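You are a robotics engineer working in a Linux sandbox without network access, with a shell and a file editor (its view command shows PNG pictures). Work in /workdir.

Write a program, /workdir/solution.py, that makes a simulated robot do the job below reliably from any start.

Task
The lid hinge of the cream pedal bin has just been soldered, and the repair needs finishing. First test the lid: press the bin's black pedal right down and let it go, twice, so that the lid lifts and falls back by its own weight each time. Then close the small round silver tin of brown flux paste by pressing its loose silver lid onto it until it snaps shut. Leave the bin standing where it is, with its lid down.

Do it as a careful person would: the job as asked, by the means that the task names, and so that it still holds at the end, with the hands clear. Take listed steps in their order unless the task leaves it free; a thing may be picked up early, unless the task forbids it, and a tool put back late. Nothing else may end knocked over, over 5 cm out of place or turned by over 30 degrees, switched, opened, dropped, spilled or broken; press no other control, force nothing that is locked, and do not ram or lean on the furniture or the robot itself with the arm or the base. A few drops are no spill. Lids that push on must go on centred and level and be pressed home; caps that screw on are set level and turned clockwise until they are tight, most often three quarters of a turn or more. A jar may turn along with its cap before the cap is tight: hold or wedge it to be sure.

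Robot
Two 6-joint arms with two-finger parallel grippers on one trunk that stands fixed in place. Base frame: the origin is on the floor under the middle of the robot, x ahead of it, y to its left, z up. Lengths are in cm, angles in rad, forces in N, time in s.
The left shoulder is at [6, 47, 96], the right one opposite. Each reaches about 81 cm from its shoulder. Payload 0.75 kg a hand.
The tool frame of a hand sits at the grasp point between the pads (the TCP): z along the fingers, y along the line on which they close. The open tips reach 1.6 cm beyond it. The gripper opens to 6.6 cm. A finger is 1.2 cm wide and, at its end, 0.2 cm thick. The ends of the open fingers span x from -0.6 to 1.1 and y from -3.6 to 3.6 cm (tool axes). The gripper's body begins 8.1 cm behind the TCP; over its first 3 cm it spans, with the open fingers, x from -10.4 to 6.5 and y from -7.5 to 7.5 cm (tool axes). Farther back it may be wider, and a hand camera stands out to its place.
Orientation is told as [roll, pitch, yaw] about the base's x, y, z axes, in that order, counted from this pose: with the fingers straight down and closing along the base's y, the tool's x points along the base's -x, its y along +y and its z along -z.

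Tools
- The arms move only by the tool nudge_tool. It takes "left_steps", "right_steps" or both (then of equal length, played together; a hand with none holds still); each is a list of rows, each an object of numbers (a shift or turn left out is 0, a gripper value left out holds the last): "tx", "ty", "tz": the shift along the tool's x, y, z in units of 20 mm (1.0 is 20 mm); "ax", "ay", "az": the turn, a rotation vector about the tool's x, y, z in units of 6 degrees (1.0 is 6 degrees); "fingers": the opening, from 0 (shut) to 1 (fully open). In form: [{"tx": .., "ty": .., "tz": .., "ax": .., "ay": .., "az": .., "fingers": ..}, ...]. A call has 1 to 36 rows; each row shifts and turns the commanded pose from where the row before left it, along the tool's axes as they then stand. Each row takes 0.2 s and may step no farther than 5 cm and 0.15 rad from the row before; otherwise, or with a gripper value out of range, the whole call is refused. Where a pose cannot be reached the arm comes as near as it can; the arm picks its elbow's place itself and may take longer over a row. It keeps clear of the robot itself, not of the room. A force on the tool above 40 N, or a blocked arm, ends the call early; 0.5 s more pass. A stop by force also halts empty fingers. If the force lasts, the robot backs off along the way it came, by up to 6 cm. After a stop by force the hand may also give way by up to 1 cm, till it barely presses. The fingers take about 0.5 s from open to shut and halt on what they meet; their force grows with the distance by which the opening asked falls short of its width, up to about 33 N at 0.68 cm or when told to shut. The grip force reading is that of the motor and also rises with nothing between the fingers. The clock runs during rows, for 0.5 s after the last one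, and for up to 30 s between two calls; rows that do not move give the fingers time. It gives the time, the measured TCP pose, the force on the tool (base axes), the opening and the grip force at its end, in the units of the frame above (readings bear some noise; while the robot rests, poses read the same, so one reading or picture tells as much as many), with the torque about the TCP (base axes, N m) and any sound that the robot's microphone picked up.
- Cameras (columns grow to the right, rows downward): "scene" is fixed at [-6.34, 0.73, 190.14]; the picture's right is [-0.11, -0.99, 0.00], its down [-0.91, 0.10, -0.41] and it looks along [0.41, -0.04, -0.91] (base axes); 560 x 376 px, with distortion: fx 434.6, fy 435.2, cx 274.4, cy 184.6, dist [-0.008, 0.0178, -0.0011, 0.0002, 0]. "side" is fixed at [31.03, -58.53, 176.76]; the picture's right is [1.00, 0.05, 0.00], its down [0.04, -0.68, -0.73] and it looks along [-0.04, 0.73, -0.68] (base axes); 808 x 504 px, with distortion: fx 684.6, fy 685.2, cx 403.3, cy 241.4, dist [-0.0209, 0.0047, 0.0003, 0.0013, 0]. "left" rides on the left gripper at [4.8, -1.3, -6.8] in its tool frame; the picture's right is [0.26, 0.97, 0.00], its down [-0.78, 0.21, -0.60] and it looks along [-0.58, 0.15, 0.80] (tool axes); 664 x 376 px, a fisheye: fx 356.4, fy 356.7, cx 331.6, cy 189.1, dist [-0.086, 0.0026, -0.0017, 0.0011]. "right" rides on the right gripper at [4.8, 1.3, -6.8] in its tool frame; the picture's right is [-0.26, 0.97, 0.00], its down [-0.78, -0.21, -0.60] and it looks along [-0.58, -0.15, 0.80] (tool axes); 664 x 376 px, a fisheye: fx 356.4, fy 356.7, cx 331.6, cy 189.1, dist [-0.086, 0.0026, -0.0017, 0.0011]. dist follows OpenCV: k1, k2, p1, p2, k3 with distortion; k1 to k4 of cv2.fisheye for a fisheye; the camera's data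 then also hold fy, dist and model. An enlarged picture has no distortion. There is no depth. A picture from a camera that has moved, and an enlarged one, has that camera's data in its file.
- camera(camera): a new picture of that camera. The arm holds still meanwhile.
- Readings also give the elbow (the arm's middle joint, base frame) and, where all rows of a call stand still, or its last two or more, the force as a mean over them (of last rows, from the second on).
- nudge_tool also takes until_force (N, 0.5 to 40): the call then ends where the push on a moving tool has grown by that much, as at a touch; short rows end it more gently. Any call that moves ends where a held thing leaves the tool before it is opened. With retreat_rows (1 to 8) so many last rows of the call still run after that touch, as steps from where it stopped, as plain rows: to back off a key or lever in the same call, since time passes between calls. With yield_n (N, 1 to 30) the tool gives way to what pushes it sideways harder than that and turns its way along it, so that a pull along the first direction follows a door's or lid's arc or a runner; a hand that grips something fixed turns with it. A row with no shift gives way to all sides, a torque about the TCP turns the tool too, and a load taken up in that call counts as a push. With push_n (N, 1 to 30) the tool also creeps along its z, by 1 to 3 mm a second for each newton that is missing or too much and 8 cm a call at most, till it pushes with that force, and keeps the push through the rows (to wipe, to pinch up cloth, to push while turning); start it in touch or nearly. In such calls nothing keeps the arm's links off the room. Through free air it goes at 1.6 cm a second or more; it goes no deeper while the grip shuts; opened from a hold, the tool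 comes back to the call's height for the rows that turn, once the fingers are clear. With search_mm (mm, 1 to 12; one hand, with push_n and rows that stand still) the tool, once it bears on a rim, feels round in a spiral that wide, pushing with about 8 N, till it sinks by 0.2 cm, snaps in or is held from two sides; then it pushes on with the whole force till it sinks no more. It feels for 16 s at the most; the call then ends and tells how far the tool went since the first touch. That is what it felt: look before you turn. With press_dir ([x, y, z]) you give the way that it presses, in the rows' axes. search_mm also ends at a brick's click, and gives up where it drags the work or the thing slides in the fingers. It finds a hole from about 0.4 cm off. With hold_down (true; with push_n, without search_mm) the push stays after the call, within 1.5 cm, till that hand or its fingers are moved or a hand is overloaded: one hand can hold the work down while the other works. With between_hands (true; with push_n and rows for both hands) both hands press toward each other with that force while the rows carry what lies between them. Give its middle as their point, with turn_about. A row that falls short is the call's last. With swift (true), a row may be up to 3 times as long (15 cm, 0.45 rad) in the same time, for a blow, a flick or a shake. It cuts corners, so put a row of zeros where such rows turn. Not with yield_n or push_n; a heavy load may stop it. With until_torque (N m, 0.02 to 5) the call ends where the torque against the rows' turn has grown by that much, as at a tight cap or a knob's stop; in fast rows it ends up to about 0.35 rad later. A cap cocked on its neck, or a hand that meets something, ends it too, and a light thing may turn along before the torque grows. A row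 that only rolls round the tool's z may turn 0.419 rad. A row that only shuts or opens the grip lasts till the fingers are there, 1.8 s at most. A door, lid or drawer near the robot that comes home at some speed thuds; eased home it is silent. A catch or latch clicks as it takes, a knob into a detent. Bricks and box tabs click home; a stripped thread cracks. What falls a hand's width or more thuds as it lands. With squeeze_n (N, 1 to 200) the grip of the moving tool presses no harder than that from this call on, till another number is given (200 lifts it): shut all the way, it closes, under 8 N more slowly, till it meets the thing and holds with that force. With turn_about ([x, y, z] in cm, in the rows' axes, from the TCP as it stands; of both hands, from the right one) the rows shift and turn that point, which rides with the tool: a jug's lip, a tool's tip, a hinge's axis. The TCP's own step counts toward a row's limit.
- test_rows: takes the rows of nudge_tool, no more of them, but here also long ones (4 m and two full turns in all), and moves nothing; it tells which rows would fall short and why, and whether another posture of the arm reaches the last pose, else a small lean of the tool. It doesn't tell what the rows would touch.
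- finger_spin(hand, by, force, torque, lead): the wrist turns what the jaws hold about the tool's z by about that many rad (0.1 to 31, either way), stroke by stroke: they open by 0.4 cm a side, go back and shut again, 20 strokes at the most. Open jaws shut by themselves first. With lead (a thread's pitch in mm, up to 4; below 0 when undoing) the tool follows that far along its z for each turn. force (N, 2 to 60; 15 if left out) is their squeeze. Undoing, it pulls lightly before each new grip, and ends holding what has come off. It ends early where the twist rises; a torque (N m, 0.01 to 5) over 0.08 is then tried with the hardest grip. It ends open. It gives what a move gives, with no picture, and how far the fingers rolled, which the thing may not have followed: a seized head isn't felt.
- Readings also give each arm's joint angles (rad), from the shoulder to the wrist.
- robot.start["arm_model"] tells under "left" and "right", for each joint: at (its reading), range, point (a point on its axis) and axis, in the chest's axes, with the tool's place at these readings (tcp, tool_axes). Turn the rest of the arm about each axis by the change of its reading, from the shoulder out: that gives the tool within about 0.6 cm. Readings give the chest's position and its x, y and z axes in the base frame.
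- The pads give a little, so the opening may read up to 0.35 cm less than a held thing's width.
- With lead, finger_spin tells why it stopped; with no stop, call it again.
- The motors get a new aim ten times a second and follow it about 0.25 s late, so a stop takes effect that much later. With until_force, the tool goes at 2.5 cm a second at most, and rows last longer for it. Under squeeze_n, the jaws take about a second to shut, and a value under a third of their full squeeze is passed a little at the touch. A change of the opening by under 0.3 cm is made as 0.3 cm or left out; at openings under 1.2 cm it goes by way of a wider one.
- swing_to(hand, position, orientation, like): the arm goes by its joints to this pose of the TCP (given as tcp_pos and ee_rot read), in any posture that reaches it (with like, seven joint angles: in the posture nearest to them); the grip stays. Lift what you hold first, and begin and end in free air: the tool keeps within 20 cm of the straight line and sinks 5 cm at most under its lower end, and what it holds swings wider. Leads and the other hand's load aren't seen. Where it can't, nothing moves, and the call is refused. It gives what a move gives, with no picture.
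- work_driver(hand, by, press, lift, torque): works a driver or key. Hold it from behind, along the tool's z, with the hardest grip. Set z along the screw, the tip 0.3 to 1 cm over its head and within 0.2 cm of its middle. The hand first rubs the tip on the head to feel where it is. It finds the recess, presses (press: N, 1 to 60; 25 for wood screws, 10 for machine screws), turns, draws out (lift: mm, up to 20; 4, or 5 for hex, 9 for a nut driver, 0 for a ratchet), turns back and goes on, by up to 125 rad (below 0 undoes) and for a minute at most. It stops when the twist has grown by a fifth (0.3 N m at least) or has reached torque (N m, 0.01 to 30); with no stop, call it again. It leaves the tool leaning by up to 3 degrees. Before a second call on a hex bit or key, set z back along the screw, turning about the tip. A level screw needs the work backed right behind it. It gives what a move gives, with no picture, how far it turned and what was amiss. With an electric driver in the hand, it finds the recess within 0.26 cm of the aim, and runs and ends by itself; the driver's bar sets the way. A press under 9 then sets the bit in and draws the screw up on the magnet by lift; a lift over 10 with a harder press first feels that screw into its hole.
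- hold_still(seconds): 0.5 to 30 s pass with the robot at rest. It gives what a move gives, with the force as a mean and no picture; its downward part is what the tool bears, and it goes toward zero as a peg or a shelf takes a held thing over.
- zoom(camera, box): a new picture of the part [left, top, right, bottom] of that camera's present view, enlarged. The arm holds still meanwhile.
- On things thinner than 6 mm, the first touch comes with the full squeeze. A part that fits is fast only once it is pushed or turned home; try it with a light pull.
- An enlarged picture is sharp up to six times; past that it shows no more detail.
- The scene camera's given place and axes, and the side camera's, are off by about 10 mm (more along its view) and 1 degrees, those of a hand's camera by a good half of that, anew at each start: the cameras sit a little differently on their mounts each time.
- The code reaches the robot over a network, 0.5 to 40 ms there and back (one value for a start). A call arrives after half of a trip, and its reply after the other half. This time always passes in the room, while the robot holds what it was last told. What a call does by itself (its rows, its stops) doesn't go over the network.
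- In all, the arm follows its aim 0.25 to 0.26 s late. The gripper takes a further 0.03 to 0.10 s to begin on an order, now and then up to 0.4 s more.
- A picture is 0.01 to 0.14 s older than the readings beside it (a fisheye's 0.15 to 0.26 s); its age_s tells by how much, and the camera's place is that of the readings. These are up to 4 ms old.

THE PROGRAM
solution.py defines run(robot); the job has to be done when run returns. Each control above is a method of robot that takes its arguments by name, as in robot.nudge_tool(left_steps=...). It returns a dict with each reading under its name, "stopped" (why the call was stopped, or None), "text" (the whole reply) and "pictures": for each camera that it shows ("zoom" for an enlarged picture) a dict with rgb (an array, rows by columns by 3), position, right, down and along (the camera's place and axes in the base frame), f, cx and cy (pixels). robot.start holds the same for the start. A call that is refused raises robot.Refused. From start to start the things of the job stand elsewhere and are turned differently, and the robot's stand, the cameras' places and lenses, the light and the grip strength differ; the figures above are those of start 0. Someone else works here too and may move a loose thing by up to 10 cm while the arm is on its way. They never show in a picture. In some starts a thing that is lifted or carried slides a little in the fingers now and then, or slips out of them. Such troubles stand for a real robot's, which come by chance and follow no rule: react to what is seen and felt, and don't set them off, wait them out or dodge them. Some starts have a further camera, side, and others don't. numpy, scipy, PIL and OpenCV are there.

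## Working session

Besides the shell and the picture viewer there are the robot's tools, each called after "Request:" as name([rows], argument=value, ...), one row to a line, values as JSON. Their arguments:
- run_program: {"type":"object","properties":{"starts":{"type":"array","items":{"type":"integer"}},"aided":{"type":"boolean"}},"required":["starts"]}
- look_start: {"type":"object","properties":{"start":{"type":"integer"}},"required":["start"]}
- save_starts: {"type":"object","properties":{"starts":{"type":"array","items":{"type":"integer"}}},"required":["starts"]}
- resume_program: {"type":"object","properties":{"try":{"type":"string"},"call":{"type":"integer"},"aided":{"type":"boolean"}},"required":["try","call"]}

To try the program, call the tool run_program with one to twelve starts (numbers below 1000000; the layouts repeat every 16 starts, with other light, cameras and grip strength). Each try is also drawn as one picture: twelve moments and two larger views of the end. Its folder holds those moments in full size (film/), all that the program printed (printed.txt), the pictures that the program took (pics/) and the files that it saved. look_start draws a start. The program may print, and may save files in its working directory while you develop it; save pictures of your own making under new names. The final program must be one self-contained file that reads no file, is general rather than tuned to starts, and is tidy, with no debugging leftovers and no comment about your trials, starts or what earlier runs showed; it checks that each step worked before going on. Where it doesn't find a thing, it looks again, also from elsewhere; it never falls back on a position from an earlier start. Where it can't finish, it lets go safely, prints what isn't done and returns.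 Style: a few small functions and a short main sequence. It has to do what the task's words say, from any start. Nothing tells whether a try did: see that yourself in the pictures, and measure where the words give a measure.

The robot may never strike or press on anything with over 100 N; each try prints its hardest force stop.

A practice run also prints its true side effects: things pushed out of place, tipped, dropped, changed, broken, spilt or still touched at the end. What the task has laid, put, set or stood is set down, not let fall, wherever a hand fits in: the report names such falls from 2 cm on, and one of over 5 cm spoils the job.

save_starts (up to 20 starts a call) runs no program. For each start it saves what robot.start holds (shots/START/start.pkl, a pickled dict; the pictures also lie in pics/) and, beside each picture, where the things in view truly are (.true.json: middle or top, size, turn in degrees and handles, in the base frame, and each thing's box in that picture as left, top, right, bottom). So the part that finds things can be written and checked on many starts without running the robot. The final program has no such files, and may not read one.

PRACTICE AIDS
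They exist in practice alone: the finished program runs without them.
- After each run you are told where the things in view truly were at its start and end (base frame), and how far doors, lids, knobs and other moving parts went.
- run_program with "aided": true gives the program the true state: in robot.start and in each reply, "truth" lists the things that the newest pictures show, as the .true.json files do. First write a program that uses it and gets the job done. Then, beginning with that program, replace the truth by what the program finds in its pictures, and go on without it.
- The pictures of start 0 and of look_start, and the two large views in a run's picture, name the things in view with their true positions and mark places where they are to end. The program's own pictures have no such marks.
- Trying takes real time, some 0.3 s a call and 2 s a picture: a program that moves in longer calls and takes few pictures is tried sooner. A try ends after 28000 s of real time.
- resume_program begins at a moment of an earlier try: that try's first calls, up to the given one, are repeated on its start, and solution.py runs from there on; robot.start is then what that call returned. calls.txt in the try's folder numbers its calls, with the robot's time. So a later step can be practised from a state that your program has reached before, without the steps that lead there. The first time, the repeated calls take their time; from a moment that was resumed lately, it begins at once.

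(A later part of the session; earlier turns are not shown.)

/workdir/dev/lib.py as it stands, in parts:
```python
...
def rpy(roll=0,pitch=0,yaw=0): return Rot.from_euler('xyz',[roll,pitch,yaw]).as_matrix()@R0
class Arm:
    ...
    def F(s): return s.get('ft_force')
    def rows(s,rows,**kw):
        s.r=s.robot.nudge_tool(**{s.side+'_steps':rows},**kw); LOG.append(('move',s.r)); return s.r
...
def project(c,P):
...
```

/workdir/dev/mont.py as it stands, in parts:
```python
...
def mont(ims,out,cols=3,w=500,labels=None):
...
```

```bash
cd /workdir; for s in 6 11; do echo == $s; awk '/^ease/&&!f{f=1} f' runs/006_start$s/notes.txt | sed 's/None//g; s/  */ /g' | cut -c1-150; done; for s in 1 2 3 5 9 14; do echo == $s; grep -E "^grip|snap" runs/006_start$s/notes.txt | sed 's/None//g; s/  */ /g'; done; grep -B1 -m1 "19\.[0-9], 90.8" runs/006_start2/notes.txt
cat > dev/data.py <<'E'
import pickle,glob,sys
sys.path.insert(0,'/workdir/dev')
from lib import *
def pics(pat,tags):
    for d in sorted(glob.glob('/workdir/runs/'+pat)):
        try: L=pickle.load(open(d+'/log.pkl','rb'))
        except FileNotFoundError: continue
        for k,e in L:
            if k=='pic' and (tags is None or e['tag'] in tags): e['run']=d.split('/')[-1]; yield e
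E
python3 -c "
import sys; sys.path.insert(0,'dev')
from data import *; from mont import mont
E=list(pics('006*',['pedal']))
mont([e['pic']['rgb'][...,::-1] for e in E[:24]],'dev/m0.png',4,380,[e['run'] for e in E])"
```

```text
== 6
ease 42.8 tip [41.66 32.88 90.21] [-0.11 -0.86 0.11] F [ 3.3 -0.9 14.6] 6.6 0.0 ([41.0, 33.0, 90.4], 0) ([47.7, 23.2, 90.8], 0) 
grip 44.2 tip [41.69 33.19 90.17] [ 0.29 -0.92 -0.23] F [ 2.1 1. 12.8] 4.23 33.6 ([41.0, 32.9, 90.5], 0) ([47.7, 23.2, 90.8], 0) 
lift 45.2 tip [41.2 33.22 91.63] [ 0.97 1.6 -0.11] F [-0.4 0.5 -9.6] 4.23 32.7 ([40.5, 32.9, 91.9], 2) ([47.7, 23.2, 90.8], 0) 
align 46.5 tip [41.98 23.49 94.69] [-0.52 -1.6 -0.17] F [-14.4 9.8 -4.7] 4.23 33.4 ([41.2, 23.2, 95.0], 1) ([47.7, 23.2, 90.8], 0) 
align 47.3 tip [42.16 23.25 93.59] [-0.17 -0.8 0.11] F [-2.3 0.9 4.2] 4.23 33.5 ([41.4, 22.9, 93.9], 1) ([47.7, 23.2, 90.8], 0) 
align 48.6 tip [49.07 23.64 92.57] [-0.11 0.69 0.17] F [-19.6 10.5 -4.4] 4.23 32.9 ([48.4, 23.4, 92.9], 2) ([47.7, 23.2, 90.8], 0) 
align 49.4 tip [49.29 23.56 92.8 ] [0. 0.29 0. ] F [-17.4 11. -6.1] 4.23 32.4 ([48.6, 23.3, 93.1], 1) ([47.7, 23.2, 90.8], 0) 
align 50.2 tip [48.55 23.35 92.09] [ 0.57 1.2 -0.29] F [18.8 -9.7 3.1] 4.23 32.9 ([47.9, 23.1, 92.4], 2) ([47.7, 23.2, 90.8], 0) 
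align 50.9 tip [48.32 23.47 92.37] [0.52 0.4 0.11] F [ 22. -12.6 1.8] 4.23 33.6 ([47.6, 23.3, 92.7], 1) ([47.7, 23.2, 90.8], 0) 
align 51.7 tip [48.3 23.44 92.38] [0.34 0.11 0.11] F [ 9.8 -5.7 -2. ] 4.23 33.3 ([47.6, 23.2, 92.7], 1) ([47.7, 23.2, 90.8], 0) 
align 52.5 tip [48.33 23.42 92.4 ] [0.34 0. 0.11] F [ 4.3 -2.5 -2.6] 4.23 32.8 ([47.6, 23.2, 92.7], 1) ([47.7, 23.2, 90.8], 0) 
down 53.2 tip [48.44 23.36 92.43] [ 0.11 -0.29 0.11] F [11.4 -6.4 0.4] 4.23 32.9 ([47.7, 23.1, 92.8], 1) ([47.7, 23.2, 90.8], 0) 
down 53.9 tip [48.51 23.34 92.43] [ 0. -0.52 0.11] F [12.3 -6.4 2.6] 4.23 33.1 ([47.8, 23.1, 92.8], 1) ([47.7, 23.2, 90.8], 0) 
down 54.7 tip [48.59 23.29 92.38] [-0.06 -0.8 0.11] F [14.1 -7.2 4.2] 4.23 33.0 ([47.9, 23.1, 92.7], 1) ([47.7, 23.2, 90.8], 0) 
down 55.4 tip [48.6 23.27 92.27] [-0.17 -0.86 0.11] F [14.1 -7.4 4.1] 4.23 33.4 ([47.9, 23.0, 92.6], 1) ([47.7, 23.2, 90.8], 0) 
down 56.1 tip [48.56 23.3 92.11] [-0.17 -0.86 0.11] F [13.7 -7. 3.9] 4.23 32.5 ([47.9, 23.1, 92.4], 1) ([47.7, 23.2, 90.8], 0) 
down 56.8 tip [48.6 23.27 92.02] [-0.29 -0.97 0.11] F [13. -6.2 4.2] 4.23 32.9 ([47.9, 23.0, 92.3], 1) ([47.7, 23.2, 90.8], 0) 
down 57.6 tip [48.55 23.32 91.79] [-0.29 -0.97 0.11] F [12.5 -6.7 3.7] 4.23 33.3 ([47.8, 23.1, 92.1], 1) ([47.7, 23.2, 90.8], 0) 
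down 58.3 tip [48.56 23.29 91.71] [-0.29 -1.09 0.11] F [11.2 -6.8 4.6] 4.23 32.8 ([47.9, 23.1, 92.0], 1) ([47.7, 23.2, 90.8], 0) 
down 59.0 tip [48.61 23.27 91.66] [-0.4 -1.26 0.11] F [11.7 -7.3 6.3] 4.23 32.8 ([47.9, 23.0, 92.0], 1) ([47.7, 23.2, 90.8], 0) 
down 59.8 tip [48.63 23.28 91.61] [-0.4 -1.38 0.11] F [15.5 -8.2 10.5] 4.23 33.3 ([47.9, 23.0, 91.9], 1) ([47.7, 23.2, 90.9], 1) 
down 60.5 tip [48.68 23.26 91.61] [-0.52 -1.6 0.11] F [15.2 -8.9 12.5] 4.23 32.9 ([48.0, 23.0, 91.9], 2) ([47.7, 23.2, 90.9], 1) 
down 61.2 tip [48.74 23.23 91.61] [-0.57 -1.72 0.11] F [14.4 -7.2 14.3] 4.23 33.6 ([48.0, 23.0, 91.9], 2) ([47.8, 23.2, 90.9], 1) 
ease 61.9 tip [48.72 23.24 91.62] [-0.57 -1.72 0.11] F [ 5.4 -3.1 2.3] 4.23 32.8 ([48.0, 23.0, 92.0], 2) ([47.8, 23.2, 90.9], 2) 
open 63.3 tip [48.7 23.22 91.63] [-0.69 -1.6 0. ] F [-0.9 -1.5 -1.1] 6.6 0.1 ([48.0, 23.0, 91.8], 6) ([47.7, 23.2, 90.8], 0) 
up 64.2 tip [48.34 23.4 93.46] [0.52 0.11 0. ] F [-7.7 4.2 -8.1] 6.6 0.0 ([48.0, 23.0, 91.8], 6) ([47.7, 23.2, 90.8], 0) 
back 66.1 tip [42.63 23.18 92.59] [ 0.17 -0.52 0. ] F [13.4 -8.8 1.8] 6.6 0.1 ([48.0, 23.0, 91.8], 6) ([47.7, 23.2, 90.8], 0) 
== 11
ease 42.5 tip [41.53 27.82 90.2 ] [-0.4 -0.92 0.11] F [-3. 0.1 9.5] 6.6 0.0 ([41.0, 28.0, 90.4], 0) ([44.5, 22.0, 90.8], 0) 
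grip 44.0 tip [41.57 28.11 90.18] [-0.11 -0.8 0.11] F [-3.5 2.5 8.2] 4.23 32.6 ([41.0, 27.4, 90.4], 0) ([44.5, 22.0, 90.8], 0) 
lift 44.9 tip [41.23 28.2 91.88] [0.69 1.32 0.29] F [ 0.7 0.7 -7.8] 4.23 33.3 ([40.7, 27.5, 92.1], 2) ([44.5, 22.0, 90.8], 0) 
align 46.0 tip [38.66 22.8 93.25] [ 0.23 -0.11 -0.11] F [-0.3 2.1 -7.3] 4.23 33.4 ([38.0, 21.9, 93.5], 1) ([44.5, 22.0, 90.8], 0) 
align 46.7 tip [38.65 22.76 93.28] [ 0.23 -0.17 -0.11] F [ 4.3 -2.8 -2.9] 4.23 33.4 ([38.0, 21.8, 93.5], 1) ([44.5, 22.0, 90.8], 0) 
align 47.9 tip [45.75 22.79 94.42] [-1.09 -1.38 0.11] F [-14. 7.7 -4. ] 4.23 32.5 ([45.1, 21.9, 94.7], 1) ([44.5, 22.0, 90.8], 0) 
align 48.7 tip [45.98 22.79 93.2 ] [-0.29 0.11 0.11] F [-14.1 8. -3.2] 4.23 33.1 ([45.4, 22.0, 93.4], 1) ([44.5, 22.0, 90.8], 0) 
align 49.5 tip [45.34 22.98 92.17] [0.52 1.2 0.17] F [12. -6.5 1.8] 4.23 32.3 ([44.7, 22.1, 92.4], 2) ([44.5, 22.0, 90.8], 0) 
align 50.2 tip [45.16 22.9 92.41] [ 0.57 0.17 -0.29] F [17.2 -8. 1.7] 4.23 33.3 ([44.6, 22.0, 92.7], 1) ([44.5, 22.0, 90.8], 0) 
align 51.0 tip [45.12 22.87 92.42] [ 0.57 0.17 -0.29] F [17. -9.1 0.7] 4.23 33.4 ([44.5, 22.0, 92.7], 1) ([44.5, 22.0, 90.8], 0) 
align 51.7 tip [45.03 22.87 92.22] [ 0.57 0.11 -0.4 ] F [15.7 -9.4 1. ] 4.23 33.3 ([44.4, 22.0, 92.5], 1) ([44.5, 22.0, 90.8], 0) 
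down 52.4 tip [45.06 22.83 92.16] [ 0.52 0. -0.4 ] F [15. -9.2 1. ] 4.23 33.2 ([44.4, 22.0, 92.4], 1) ([44.5, 22.0, 90.8], 0) 
down 53.1 tip [45.05 22.83 92.04] [ 0.4 -0.11 -0.4 ] F [13.9 -6.7 1.7] 4.23 32.7 ([44.4, 22.0, 92.3], 1) ([44.5, 22.0, 90.8], 0) 
down 53.9 tip [45.07 22.81 92. ] [ 0.4 -0.17 -0.4 ] F [13. -6.9 1.4] 4.23 32.8 ([44.5, 21.9, 92.3], 0) ([44.5, 22.0, 90.8], 0) 
down 54.6 tip [45.06 22.81 91.87] [ 0.29 -0.29 -0.4 ] F [11.8 -6.7 2.7] 4.23 33.4 ([44.4, 21.9, 92.1], 0) ([44.5, 22.0, 90.8], 0) 
down 55.3 tip [45.02 22.82 91.68] [ 0.29 -0.4 -0.4 ] F [11.9 -7.7 2.6] 4.23 32.8 ([44.4, 22.0, 91.9], 0) ([44.5, 22.0, 90.8], 0) 
down 56.0 tip [45.08 22.78 91.67] [ 0.23 -0.57 -0.4 ] F [ 7.2 -4.1 2.1] 4.23 32.9 ([44.5, 21.9, 91.9], 0) ([44.5, 22.0, 90.8], 0) 
down 56.7 tip [45.05 22.83 91.52] [ 0.23 -0.57 -0.4 ] F [ 9.7 -6.2 3.7] 4.23 33.2 ([44.4, 21.9, 91.8], 0) ([44.4, 21.9, 90.8], 0) 
down 57.5 tip [45.07 22.79 91.44] [ 0.11 -0.69 -0.4 ] F [ 8.8 -4.8 3.3] 4.23 33.1 ([44.5, 21.9, 91.7], 0) ([44.4, 21.9, 90.8], 0) 
down 58.2 tip [45.11 22.78 91.39] [ 0. -0.92 -0.4 ] F [11.5 -7.1 7.4] 4.23 33.2 ([44.5, 21.9, 91.7], 0) ([44.4, 21.9, 90.8], 0) 
down 58.9 tip [45.17 22.77 91.4 ] [ 0. -0.97 -0.4 ] F [10.3 -6.6 9.5] 4.23 33.1 ([44.5, 21.9, 91.7], 0) ([44.5, 21.9, 90.8], 0) 
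down 59.6 tip [45.2 22.74 91.38] [-0.17 -1.32 -0.4 ] F [ 9.4 -6.4 10.8] 4.23 32.2 ([44.5, 21.9, 91.6], 1) ([44.5, 21.9, 90.8], 0) 
down 60.3 tip [45.22 22.73 91.3 ] [-0.29 -1.43 -0.4 ] F [ 6.3 -2.6 8.9] 4.23 32.7 ([44.5, 21.9, 91.6], 0) ([44.5, 21.9, 90.8], 0) snap
ease 61.0 tip [45.13 22.81 91.31] [-0.06 -1.2 -0.4 ] F [-4.7 2.9 -1.7] 4.23 33.3 ([44.5, 21.9, 91.6], 0) ([44.5, 21.9, 90.8], 0) 
open 62.0 tip [44.99 22.87 91.31] [ 0.11 -0.92 -0.4 ] F [-0.4 -0.2 1.7] 6.6 0.1 ([44.4, 21.9, 91.6], 0) ([44.4, 21.9, 90.8], 0) 
up 62.9 tip [44.91 22.94 92.91] [ 0.8 0.29 -0.4 ] F [-0.8 -1.5 -7.7] 6.6 0.0 ([44.4, 21.9, 91.6], 0) ([44.4, 21.9, 90.8], 0) 
back 64.8 tip [39.13 22.88 92.71] [-0.11 -0.92 -0.4 ] F [ 7.2 -4.7 3.8] 6.6 0.1 ([44.4, 21.9, 91.6], 0) ([44.4, 21.9, 90.8], 0) 
== 1
grip 48.5 tip [41.52 27.82 90.25] [-0.4 -0.8 -0.17] F [ 0.1 -2.2 5.7] 4.24 28.5 ([41.0, 27.8, 90.6], 2) ([28.4, 17.5, 90.8], 0) 
down 66.0 tip [29.05 17.54 91.22] [-0.69 -0.8 -0.23] F [ 4. -5.2 11.8] 4.24 29.2 ([28.6, 17.4, 91.6], 1) ([28.6, 17.4, 90.8], 0) snap
== 2
grip 44.6 tip [41.43 22.76 90.17] [-0.97 -0.69 0. ] F [ 0.6 -1.2 8.7] 4.24 33.0 ([41.0, 22.6, 90.5], 0) ([31.9, 19.5, 90.8], 0) 
down 62.1 tip [32.4 19.54 91.19] [-0.97 -1.38 -0.29] F [ 1.9 -1.5 13.9] 4.24 32.7 ([32.0, 19.2, 91.6], 1) ([32.0, 19.2, 90.8], 0) snap
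== 3
grip 46.2 tip [46.44 23.29 90.09] [ 0.06 -0.52 0.29] F [ 4.1 -0.7 13.2] 4.24 26.6 ([46.0, 23.6, 90.6], 0) ([41.8, 7.8, 90.8], 0) 
== 5
grip 47.5 tip [41.46 22.73 90.24] [-0.4 -1.03 0.06] F [-2. 1.8 3.7] 4.23 32.9 ([41.0, 23.1, 90.5], 1) ([34.6, 13.7, 90.8], 0) 
down 64.8 tip [35.1 13.24 91.31] [-0.29 -0.52 0.11] F [ 8.2 -9.1 11.1] 4.23 33.4 ([34.8, 13.7, 91.6], 1) ([34.8, 13.7, 90.8], 0) snap
== 9
grip 43.3 tip [46.19 27.86 90.4 ] [-0.52 -0.8 -0.11] F [-5.8 2.2 4.2] 4.22 29.5 ([46.0, 28.2, 90.6], 1) ([38.5, 21.4, 90.8], 0) 
== 14
grip 49.2 tip [41.56 22.7 90.21] [-0.8 -0.92 0.11] F [-3.8 2.7 4. ] 4.25 23.8 ([41.0, 23.1, 90.5], 0) ([31.7, 11.9, 90.8], 0) 
down 66.6 tip [32.03 11.22 91.23] [-0.52 -0.52 -0.11] F [ 6.2 -9.4 14.7] 4.18 22.6 ([31.7, 11.8, 91.6], 0) ([31.7, 11.8, 90.8], 0) snap
flux tin 25.7 tip [ 29.89  12.77 102.31] [ 0.97 -0.69 -0.4 ] F [-7.8 13.9 -6.1] 6.6 0.0 ([41.0, 23.0, 90.4], 0) ([35.4, 12.5, 90.8], 0) None None
flux tin 27.6 tip [31.72 12.2  95.55] [-0.57 -0.29  0.  ] F [-2.7  1.5  2.6] 6.6 0.2 ([41.0, 23.0, 90.4], 0) ([31.9, 19.5, 90.8], 0) None None
```

View /workdir/dev/m0.png

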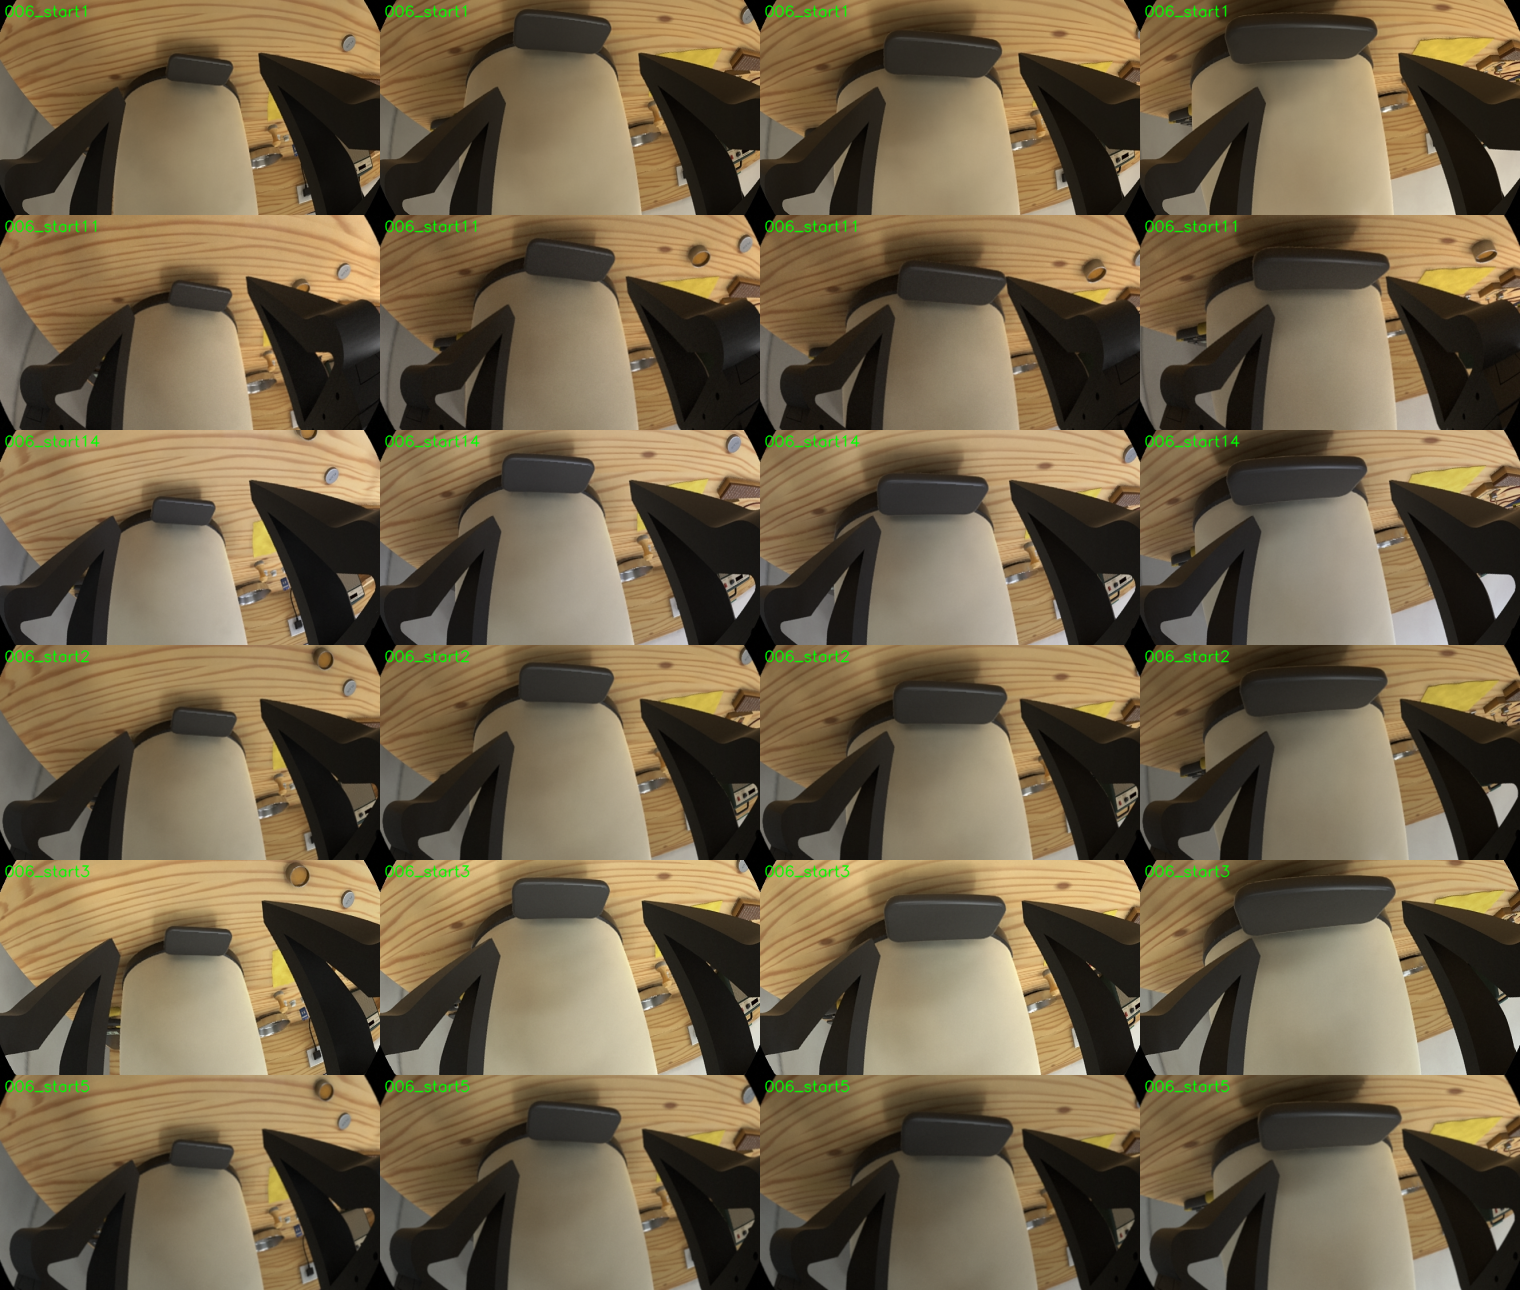

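```bash
cd /workdir && python3 -c "
import sys; sys.path.insert(0,'dev')
from data import *; from mont import mont
ims=[]
for s in (3,5,6,14):
  E=list(pics(f'006_start{s}',['flux tin','flux tin lid','held','end']))
  for i in (1,3,5,9,11,15):
    im=E[i]['pic']['rgb'][...,::-1]
    ims.append(im if im.shape[0]>400 else im[:300,180:480])
mont(ims,'dev/m0.png',6,260)"
```

```text
(no output)
```

View /workdir/dev/m0.png

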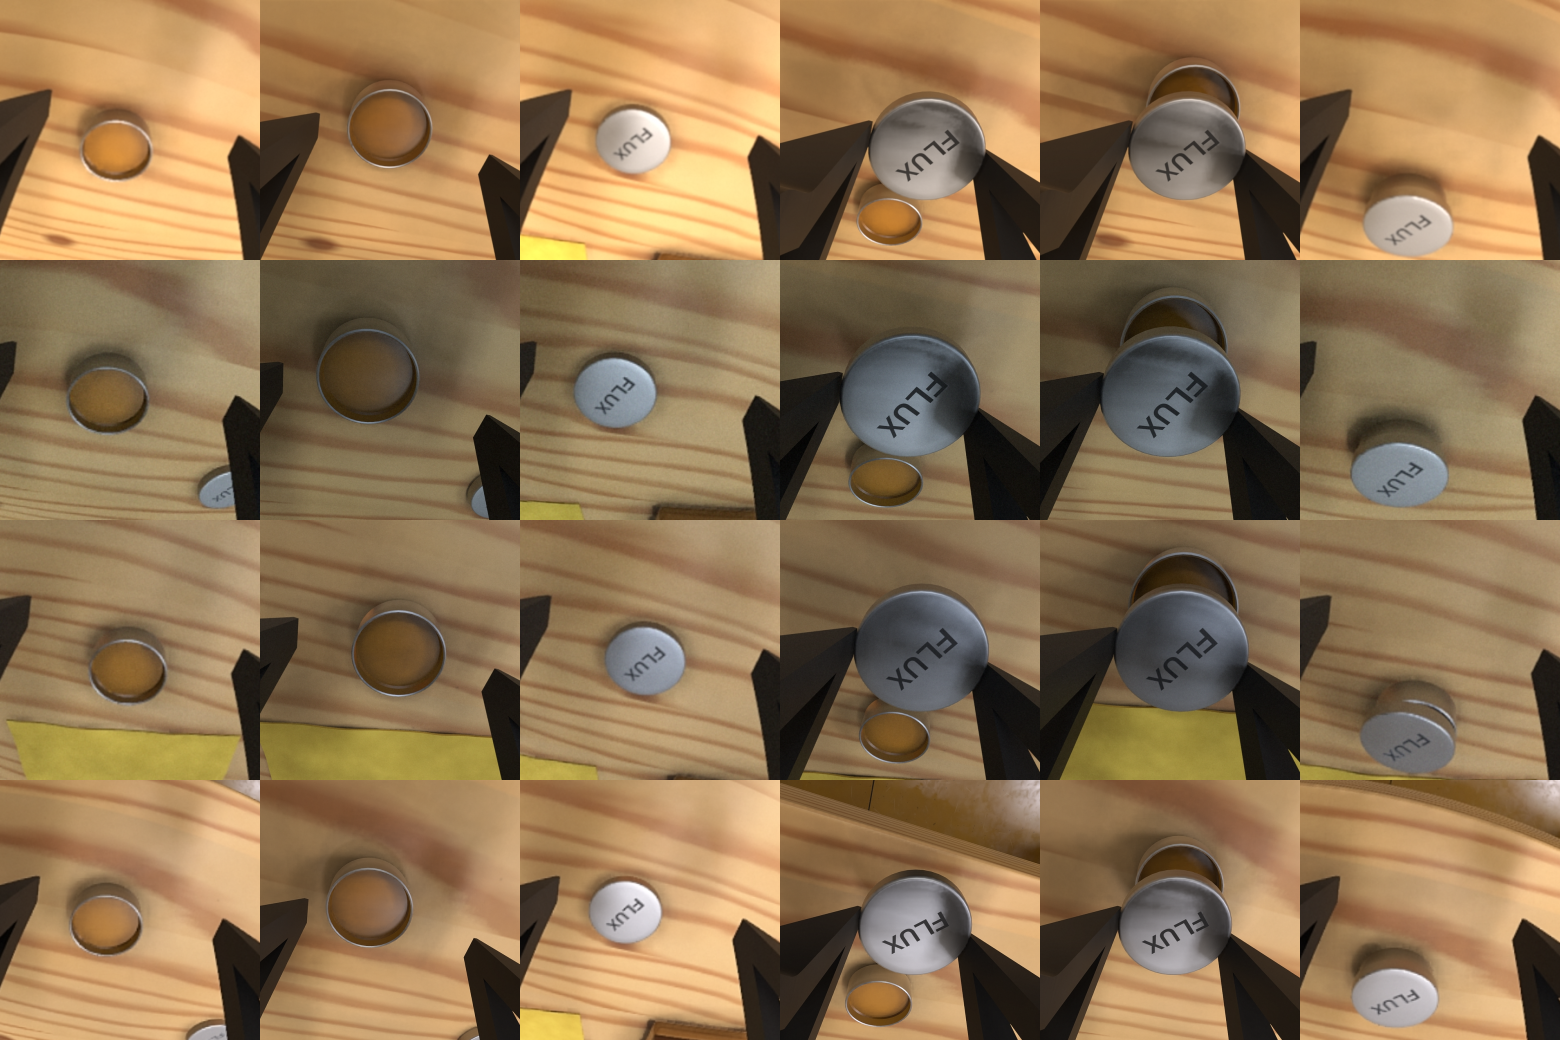

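```bash
cd /workdir && cat > dev/vis.py <<'E'
import cv2, numpy as np
from scipy.optimize import least_squares
from scipy.ndimage import gaussian_filter1d
from lib import project
def sample(image, px):
    px = np.asarray(px, np.float32)
    return cv2.remap(image, px[..., 0], px[..., 1], cv2.INTER_LINEAR, borderMode=cv2.BORDER_REPLICATE)
def unit(v): return v/(np.linalg.norm(v,axis=-1,keepdims=True)+1e-9)
def fit_outline(pic, image, outline, spread, reaches, ridge=False, visible=None):
    """image is bright inside the outline (or on it)."""
    spread=np.array(spread,float); x=np.zeros(len(spread))
    for reach in reaches:
        px=project(pic,outline(x)); t=unit(np.gradient(px,axis=-2)).reshape(-1,2); px=px.reshape(-1,2)
        normal=np.c_[-t[:,1],t[:,0]]
        steps=np.arange(-reach-5,reach+5.1,.5)
        strips=sample(image,px[:,None]+steps[:,None]*normal[:,None])
        response=-gaussian_filter1d(strips,3,order=2 if ridge else 1,axis=1,truncate=5)[:,10:-10]
        found=px+steps[10:-10][response.argmax(1),None]*normal
        strength=response.max(1)
        use=np.ones(len(px),bool) if visible is None else sample(visible,px[None])[0]>.5
        if use.sum()<8: return x,0.,px,found
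        weight=use*np.clip(strength/max(np.median(strength[use]),1e-6),0,1)
        def miss(y): return ((project(pic,outline(y)).reshape(-1,2)-found)*normal).sum(1)
        scale=max(reach/5,.7)
        x=least_squares(lambda y:np.r_[weight*miss(y)/scale,y/spread],x,loss='cauchy',x_scale=spread).x
    return x,float(np.mean((np.abs(miss(x))<1.3)[use]&(weight[use]>.2))),project(pic,outline(x)).reshape(-1,2),found[use]
E
cat > dev/t2.py <<'E'
import sys; sys.path.insert(0,'dev')
from data import *; from mont import mont; from vis import *
def fingers(m,gap=6.6):
    wn,wf,sx,sy,fx,y0=m
    s=np.linspace(.15,2,14)[:,None]; e=np.linspace(.15,.85,6)[:,None]; out=[]
    for side in(-1,1):
        near=[wn,gap/2+y0,1.6]+s[::-1]*[sx,sy,-1]; end=[wn,gap/2,1.6]+e*[wf-wn,0,0]; far=[wf,gap/2,1.6]+s*[fx,0,-1]
        out.append((np.vstack([near,end,far])*[1,side,1])[::side])
    return np.array(out)
m=np.array([.55,-.55,.45,.4,-.45,0.05])
D=[]
for p in sorted(glob.glob('shots/*/start.pkl')):
    d=pickle.load(open(p,'rb')); D.append((d['pictures']['left'],np.array(d['left_tcp_pos']),rpy(*d['left_ee_rot'])))
for e in list(pics('006*',['pedal']))[::4]: D.append((e['pic'],np.array(e['state'][e['cam']+'_tcp_pos']),rpy(*e['state'][e['cam']+'_ee_rot'])))
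for it in range(3):
    X=[];F=[];ims=[];Q=[]
    for pic,p,R in D:
        im=-np.log(cv2.GaussianBlur(pic['rgb'][...,0].astype(np.float32),(0,0),.8)+40)
        x,q,px,found=fit_outline(pic,im,lambda x:p+(fingers(m)-x)@R.T,[1,1,1],(40,25,12,6,4))
        X.append(x);F.append(found);Q.append(q)
        o=cv2.resize(pic['rgb'][...,::-1],None,fx=2,fy=2)
        for a in px: cv2.circle(o,tuple(np.int32(a*2+1)),2,(0,255,0),-1)
        ims.append(o[120:560,260:1100])
    X=np.array(X);print(m,X.mean(0),X.std(0),np.sort(Q)[[0,1,2,20]])
    def res(v):
        r=[]
        for (pic,p,R),x,f in zip(D,v[6:].reshape(-1,3),F):
            px=project(pic,p+(fingers(v[:6])-x)@R.T); t=unit(np.gradient(px,axis=1)).reshape(-1,2)
            r.append(((px.reshape(-1,2)-f)*np.c_[-t[:,1],t[:,0]]).sum(1))
        return np.r_[np.concatenate(r),(v[0]+v[1])*1000]
    m=least_squares(res,np.r_[m,X.ravel()],loss='soft_l1',max_nfev=12).x[:6]
print(list(m.round(3)))
mont([ims[i] for i in np.argsort(Q)[[0,1,2,30]]],'dev/m0.png',2,700)
E
python3 dev/t2.py
```

```text
[ 0.55 -0.55  0.45  0.4  -0.45  0.05] [-0.5   0.    1.01] [0.53 0.33 0.69] [0.13 0.13 0.13 0.16]
[ 0.72 -0.73  0.34  0.34 -0.19  0.09] [-0.44  0.02  1.08] [0.52 0.35 0.55] [0.4  0.43 0.46 0.5 ]
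[ 0.78 -0.78  0.2   0.49 -0.17  0.06] [-0.48  0.02  1.04] [0.52 0.34 0.53] [0.49 0.51 0.51 0.72]
[np.float64(0.746), np.float64(-0.746), np.float64(0.172), np.float64(0.515), np.float64(-0.184), np.float64(0.118)]
```

View /workdir/dev/m0.png

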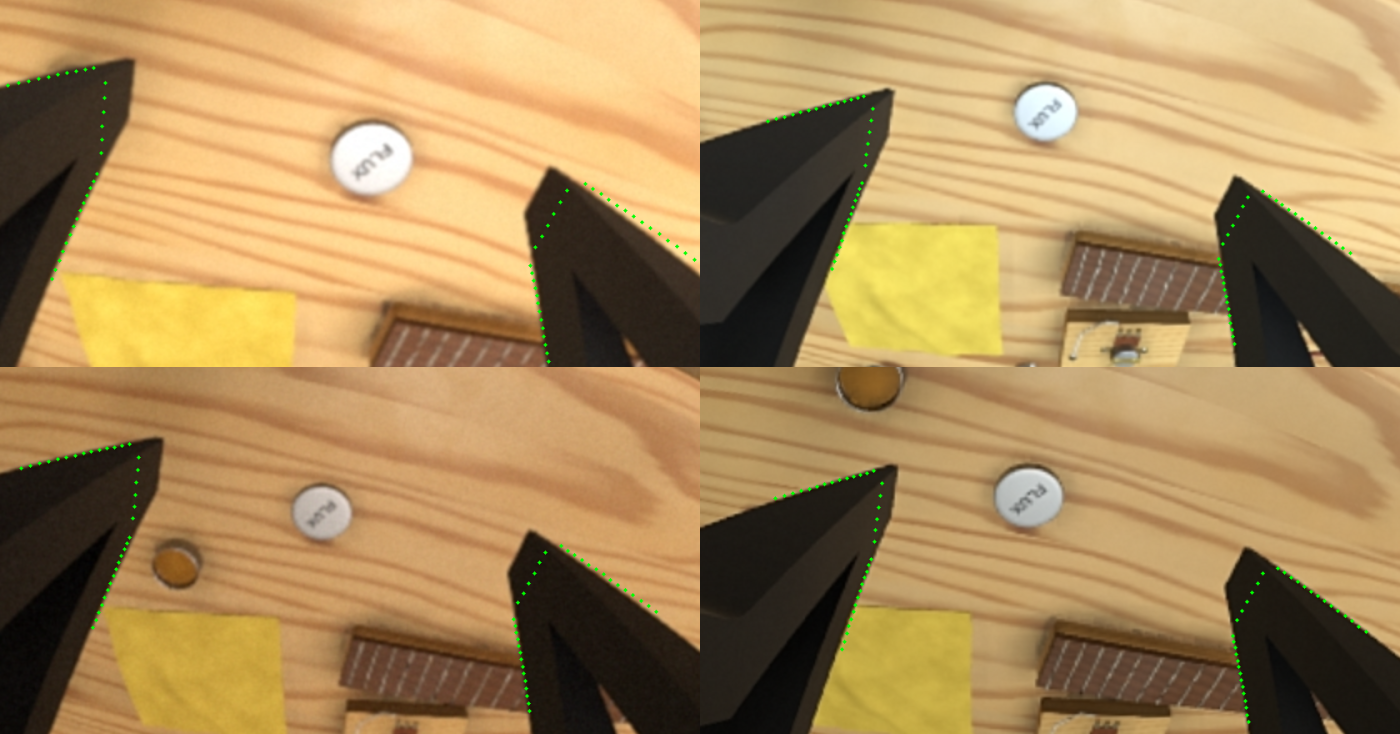

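```bash
cd /workdir && sed -i 's/m=np.array(\[.55,-.55,.45,.4,-.45,0.05\])/m=np.array([.45,-.45,.2,.5,-.2,0.1])/; s/np.linspace(.15,2,14)/np.linspace(.15,1.5,10)/; s/np.linspace(.15,.85,6)/np.linspace(.15,.85,12)/' dev/t2.py && python3 dev/t2.py
```

```text
[ 0.45 -0.45  0.2   0.5  -0.2   0.1 ] [-0.4  -0.02 -0.04] [0.55 0.35 0.59] [0.48 0.61 0.66 0.81]
[ 0.5  -0.5   0.18  0.51 -0.18  0.1 ] [-0.39 -0.01  0.01] [0.55 0.35 0.65] [0.44 0.61 0.62 0.91]
[ 0.5  -0.5   0.17  0.52 -0.19  0.11] [-0.39 -0.01  0.01] [0.55 0.35 0.65] [0.48 0.59 0.61 0.92]
[np.float64(0.496), np.float64(-0.496), np.float64(0.175), np.float64(0.509), np.float64(-0.193), np.float64(0.118)]
```

View /workdir/dev/m0.png

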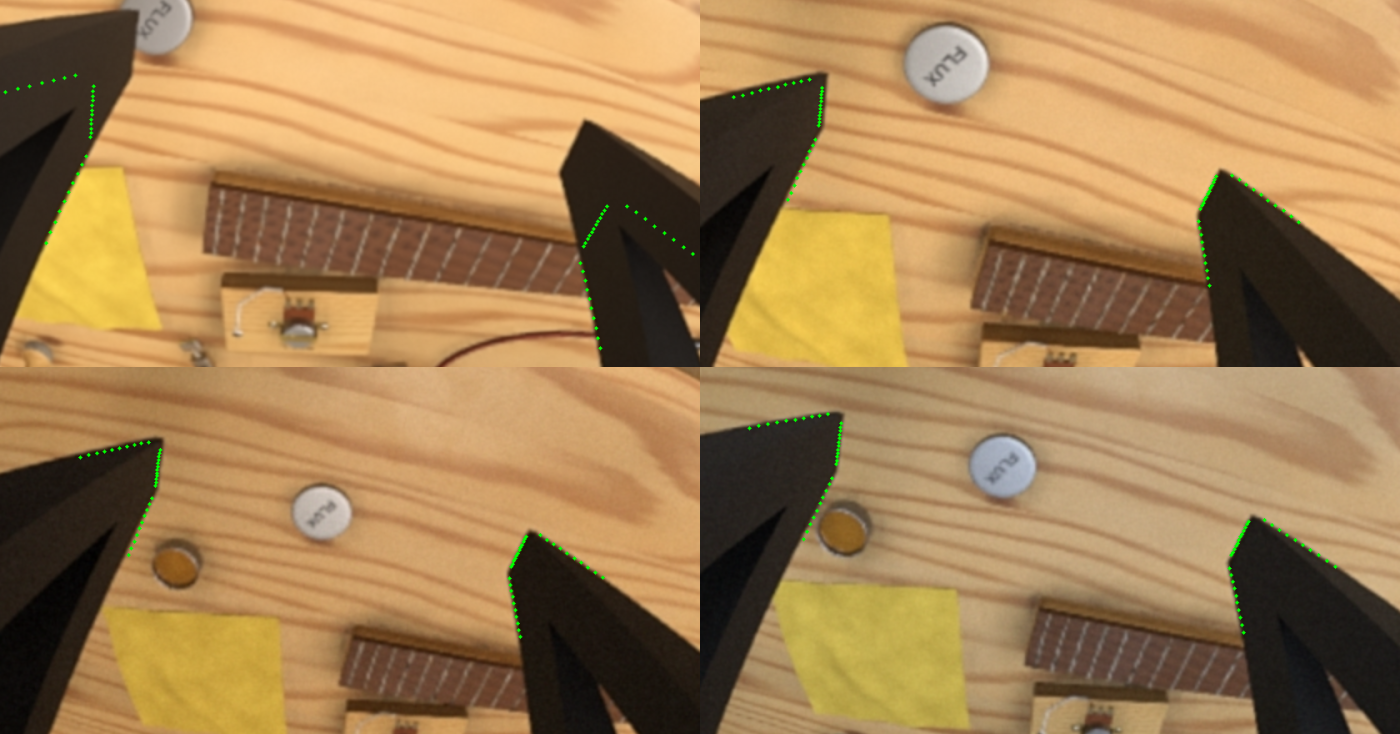

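```bash
cd /workdir && cat > solution.py <<'E'
import sys; sys.path.insert(0,'/workdir/dev')
from lib import *
class Hand:
    def __init__(s,robot,side):
        s.robot,s.side,s.reply=robot,side,robot.start
        s.aim=s.pose(); s.lag=np.zeros((2,7))
    def read(s,k): return np.array(s.reply[f'{s.side}_{k}'])
    def pose(s): return s.read('tcp_pos'),rpy(*s.read('ee_rot'))
    def jac(s):
        m=s.robot.start['arm_model'][s.side]; pts=np.array(m['point']+[m['tcp']]); ax=np.array(m['axis'])
        for j,t in enumerate(s.read('joint angles')-m['at']):
            r=Rot.from_rotvec(ax[j]*t); pts[j:]=pts[j]+r.apply(pts[j:]-pts[j]); ax[j:]=r.apply(ax[j:])
        return np.vstack([np.cross(ax,pts[-1]-pts[:-1]).T,ax.T])
    def joints_to(s,p,R):
        p0,R0=s.pose()
        return np.linalg.pinv(s.jac())@np.r_[p-p0,Rot.from_matrix(R@R0.T).as_rotvec()]
    def command(s,p,R,step=2.5):
        p1,R1=s.aim; w=Rot.from_matrix(R1.T@R).as_rotvec(); d=p-p1
        n=int(np.clip(np.ceil(max(np.linalg.norm(d)/step,np.linalg.norm(w)/0.1)),1,35)); rows=[]
        for i in range(n):
            t=(R1@Rot.from_rotvec(w*i/n).as_matrix()).T@d/n/2
            rows.append(dict(zip(('tx','ty','tz','ax','ay','az'),map(float,[*t,*np.degrees(w/n)/6]))))
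        s.reply=s.robot.nudge_tool(**{s.side+'_steps':rows+[{'tx':0}]}); s.aim=p,R
    def go(s,p,R,comp,out):
        p=np.array(p,float); q=s.read('joint angles'); need=s.joints_to(p,R)
        lead=s.jac()@np.where(need>0,s.lag[1],s.lag[0])*comp
        s.command(p+lead[:3],Rot.from_rotvec(lead[3:]).as_matrix()@R)
        moved=s.read('joint angles')-q; lag=s.joints_to(*s.aim)
        s.lag=np.where([moved<-.003,moved>.003],lag,s.lag)
        k=[0,1,3,4,5,6]
        print(comp,p,'err',s.pose()[0]-p,np.degrees(Rot.from_matrix(s.pose()[1]@R.T).as_rotvec()).round(1),'mv',np.int32(moved[k]*1e3),'lag',np.int32(lag[k]*1e3),s.read('ft_force'),file=out)
def run(robot):
    h=Hand(robot,'left'); out=open('notes.txt','w',buffering=1); R=rpy(0,0,-.4)
    for c in([47,20,94],[31,20,94]):
        c=np.array(c,float)
        h.go(c+[-5,5,12],rpy(0.1,-.3,.3),0,out); h.go(c+[-7,0,0],R,0,out)
        for d in([-7,0,0],[0,0,0],[0,0,0],[-.3,.1,0],[0,0,0],[0,.3,0],[0,0,-.5],[0,0,-1],[0,0,-1.3],[0,0,-1.6],[0,0,-1.8],[0,0,-2],[0,0,1]): h.go(c+d,R,1,out)
E
```

```text
(no output)
```

Request:
run_program(starts=[6], aided=true)

```text
start 6: the program ran to its end; ended at 35 s after 30 calls; force stops 0; side effects: none; picture: runs/007_start6/film.png
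truly, at the start (base frame, cm): pedal middle [45.5, 1.9, 94.0], turned to -0.0 degrees (shut 0.0, open 6.0); flux tin middle [47.7, 23.2, 90.8], turned 52.0 degrees; flux tin lid middle [41.0, 33.0, 90.4], turned -90.0 degrees; yellow polishing cloth middle [60.3, 25.7, 90.2], its own corners [[51.3, 31.6, 90.2], [54.2, 16.5, 90.3], [69.0, 20.3, 90.4], [66.3, 34.9, 90.3]], 97% lying open; potentiometer wiring jig middle [61.5, 45.0, 91.6], turned -81.0 degrees
truly, at the end (base frame, cm): pedal middle [45.5, 1.9, 94.0], turned to -0.0 degrees (shut 0.0, open 6.0); flux tin middle [47.7, 23.2, 90.8], turned 52.0 degrees; flux tin lid middle [41.0, 33.0, 90.4], turned -90.0 degrees; yellow polishing cloth middle [60.3, 25.7, 90.2], its own corners [[51.3, 31.6, 90.2], [54.2, 16.5, 90.3], [69.0, 20.3, 90.4], [66.3, 34.9, 90.3]], 97% lying open; pedal bin middle [60.0, -2.0, 107.3], turned -105.0 degrees; potentiometer wiring jig middle [61.5, 45.0, 91.6], turned -81.0 degrees; felt wax dauber middle [73.0, 23.0, 93.1], turned -90.0 degrees; spare machine head middle [68.6, 38.0, 91.7], turned -150.0 degrees
truly, parts that move: pedal turns from 0 (shut) to 6 (open) degrees: -0 at the start, -0 to -0 on the way, -0 at the end; pedal bin lid turns from 0 (shut) to 94 (open) degrees: -0 at the start, -0 to -0 on the way, -0 at the end; red pliers handle turns from 0 (shut) to 32 (open) degrees: -0 at the start, -0 to -0 on the way, -0 at the end
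```

```bash
cd /workdir && sed 's/  */ /g' $(ls -d runs/*_start6 | tail -1)/notes.txt
```

```text
0 [ 42. 25. 106.] err [-0.26 0.23 -0.02] [0.1 0.3 0. ] mv [ 192 351 19 -304 -448 518] lag [ 1 8 -10 -2 -2 2] [-13.1 11.1 -7. ]
0 [40. 20. 94.] err [ 0.14 -0.04 0.55] [-0. -0.7 0.1] mv [ -14 161 121 295 -223 -734] lag [-2 7 7 8 -5 -6] [ 2.8 -2.3 6.8]
1 [40. 20. 94.] err [-0.14 0. -0.33] [0.1 0.3 0.1] mv [ -2 11 14 11 -10 -6] lag [-3 4 0 6 0 -8] [-7.6 4.5 -0.6]
1 [47. 20. 94.] err [-0.23 0.04 -0.28] [ 0.2 0.2 -0.5] mv [ -87 188 -300 -4 114 -97] lag [ -4 6 -13 -1 6 -3] [-19.3 12.2 -4.7]
1 [47. 20. 94.] err [-0.01 -0.07 0.02] [-0. 0.3 0.2] mv [ -4 5 -20 5 12 8] lag [-4 2 -6 3 -1 0] [-18.7 12.4 -5.1]
1 [46.7 20.1 94. ] err [ 0.1 -0.05 -0.51] [0.2 0.5 0.1] mv [ 2 0 18 -1 -14 -1] lag [ 2 -14 7 -3 -2 -2] [12.5 -7. 4. ]
1 [47. 20. 94.] err [ 0. 0.01 -0.27] [ 0.1 0.2 -0.2] mv [ 0 0 -8 -2 2 -4] lag [-3 -3 -9 -1 2 0] [-16.8 9.1 -4.4]
1 [47. 20.3 94. ] err [-0.01 0.11 -0.56] [0.3 0.5 0.2] mv [-7 0 10 0 -2 0] lag [-2 -8 3 -1 0 -2] [ 9.5 -7.1 4.7]
1 [47. 20. 93.5] err [ 0.02 -0.11 0. ] [-0. -0.1 -0.2] mv [ 9 0 -2 0 -11 2] lag [ 0 1 -6 3 -1 0] [-13.3 9.2 -1.7]
1 [47. 20. 93.] err [ 0.05 -0.12 0.14] [-0.1 -0.3 -0. ] mv [ 0 2 9 0 -12 5] lag [-4 3 7 3 0 -2] [-1.5 0.3 3.4]
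1 [47. 20. 92.7] err [-0.08 -0.03 0.09] [-0. -0.1 0.1] mv [-2 0 12 0 -9 0] lag [-3 6 3 3 0 -3] [ 4.4 -3.5 7.2]
1 [47. 20. 92.4] err [-0.06 -0.03 0.37] [-0. -0.1 0.2] mv [ 0 0 0 -2 -2 2] lag [-3 8 6 3 -5 -5] [ 2.4 -2. 9.4]
1 [47. 20. 92.2] err [-0.03 -0.03 0.56] [ 0. -0.3 0.3] mv [0 0 0 0 0 3] lag [-4 10 10 5 -9 -7] [ 4.4 -3.3 13. ]
1 [47. 20. 92.] err [ 0.02 -0.04 0.76] [-0. -0.3 0.5] mv [ 0 0 2 0 -4 2] lag [ -4 10 16 6 -15 -11] [ 6.1 -4.3 16.1]
1 [47. 20. 95.] err [ 0.03 -0.07 -0.54] [ 0.4 0.4 -0. ] mv [ 0 2 -60 2 76 -10] lag [ -4 -13 -5 5 -2 -1] [-12. 7.2 -6.3]
0 [ 26. 25. 106.] err [ 0.24 -0.33 -0.35] [ 0.7 0.5 -0. ] mv [ 457 -690 589 -312 133 1183] lag [ 2 -23 11 -1 -2 3] [ 9.5 -12.5 3.8]
0 [24. 20. 94.] err [ 0.11 -0.07 0.49] [-0.2 -0.9 0.1] mv [ -52 142 196 300 -393 -772] lag [ -5 9 5 12 -4 -12] [ 1. -3.4 7.7]
1 [24. 20. 94.] err [-0.02 0.01 -0.06] [-0.1 0. -0.4] mv [ -5 9 9 14 -9 -21] lag [-4 10 2 10 0 -3] [ 0.5 -1.5 7.1]
1 [31. 20. 94.] err [-0.05 0.03 -0.23] [ 0.4 -0.2 -0.1] mv [-156 136 -166 -7 32 -145] lag [ -6 8 -12 5 3 -7] [-11.3 11.7 -3.6]
1 [31. 20. 94.] err [ 0.04 -0.09 0.01] [-0.2 0.2 -0.2] mv [ -7 1 -8 10 7 -11] lag [ -4 -25 -8 4 2 0] [-2.4 2.4 -9.6]
1 [30.7 20.1 94. ] err [ 0.01 -0.21 -0.08] [-0.1 0.1 -0.2] mv [11 -6 10 -3 -6 11] lag [ 0 -29 7 2 0 5] [ 12.7 -13.1 1.2]
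1 [31. 20. 94.] err [-0.13 0.01 -0.1 ] [0.1 0.2 0.3] mv [-5 3 -2 0 4 5] lag [ -6 8 -12 3 3 -6] [-11.3 10.5 -2. ]
1 [31. 20.3 94. ] err [-0.02 -0.02 0.04] [ 0.1 -0.1 0.3] mv [-6 -6 4 -4 -2 -5] lag [ -8 -28 7 7 0 -9] [ 11.2 -14.4 0. ]
1 [31. 20. 93.5] err [-0.14 0.05 0. ] [ 0.2 0. -0.4] mv [ 7 9 5 0 -14 -5] lag [-2 10 4 7 -2 -6] [ 2.4 -1.8 7.1]
1 [31. 20. 93.] err [ 0.09 0.02 -0.05] [ 0.3 0. -0.1] mv [ -5 13 2 0 -10 0] lag [-8 5 8 8 -6 -5] [ 0.9 -1.8 6.3]
1 [31. 20. 92.7] err [ 0.13 -0.09 0.1 ] [-0.1 -0.2 -0.1] mv [ 2 0 2 0 -13 0] lag [ -2 -29 9 6 -7 -6] [ 11.3 -12.1 0.2]
1 [31. 20. 92.4] err [ 0.17 -0.11 -0.01] [-0.2 -0.4 -0.1] mv [ 0 6 8 0 -16 1] lag [-3 3 6 8 -1 -6] [-2.3 3. 2.5]
1 [31. 20. 92.2] err [0.09 0.05 0.01] [ 0.1 -0.2 -0.1] mv [-2 0 7 0 -4 -1] lag [-7 3 7 7 0 -5] [ 3.9 -3.9 5.8]
1 [31. 20. 92.] err [ 0. 0.13 -0.04] [ 0.1 -0.2 -0.1] mv [ 0 0 8 0 -6 0] lag [-1 6 1 7 2 -5] [1.3 0.2 5.5]
1 [31. 20. 95.] err [ 0.02 0. -0.08] [0.2 0.1 0.1] mv [ 2 -32 -64 2 98 3] lag [ -3 -27 -11 5 3 -7] [ -0.7 0.4 -10.2]
```

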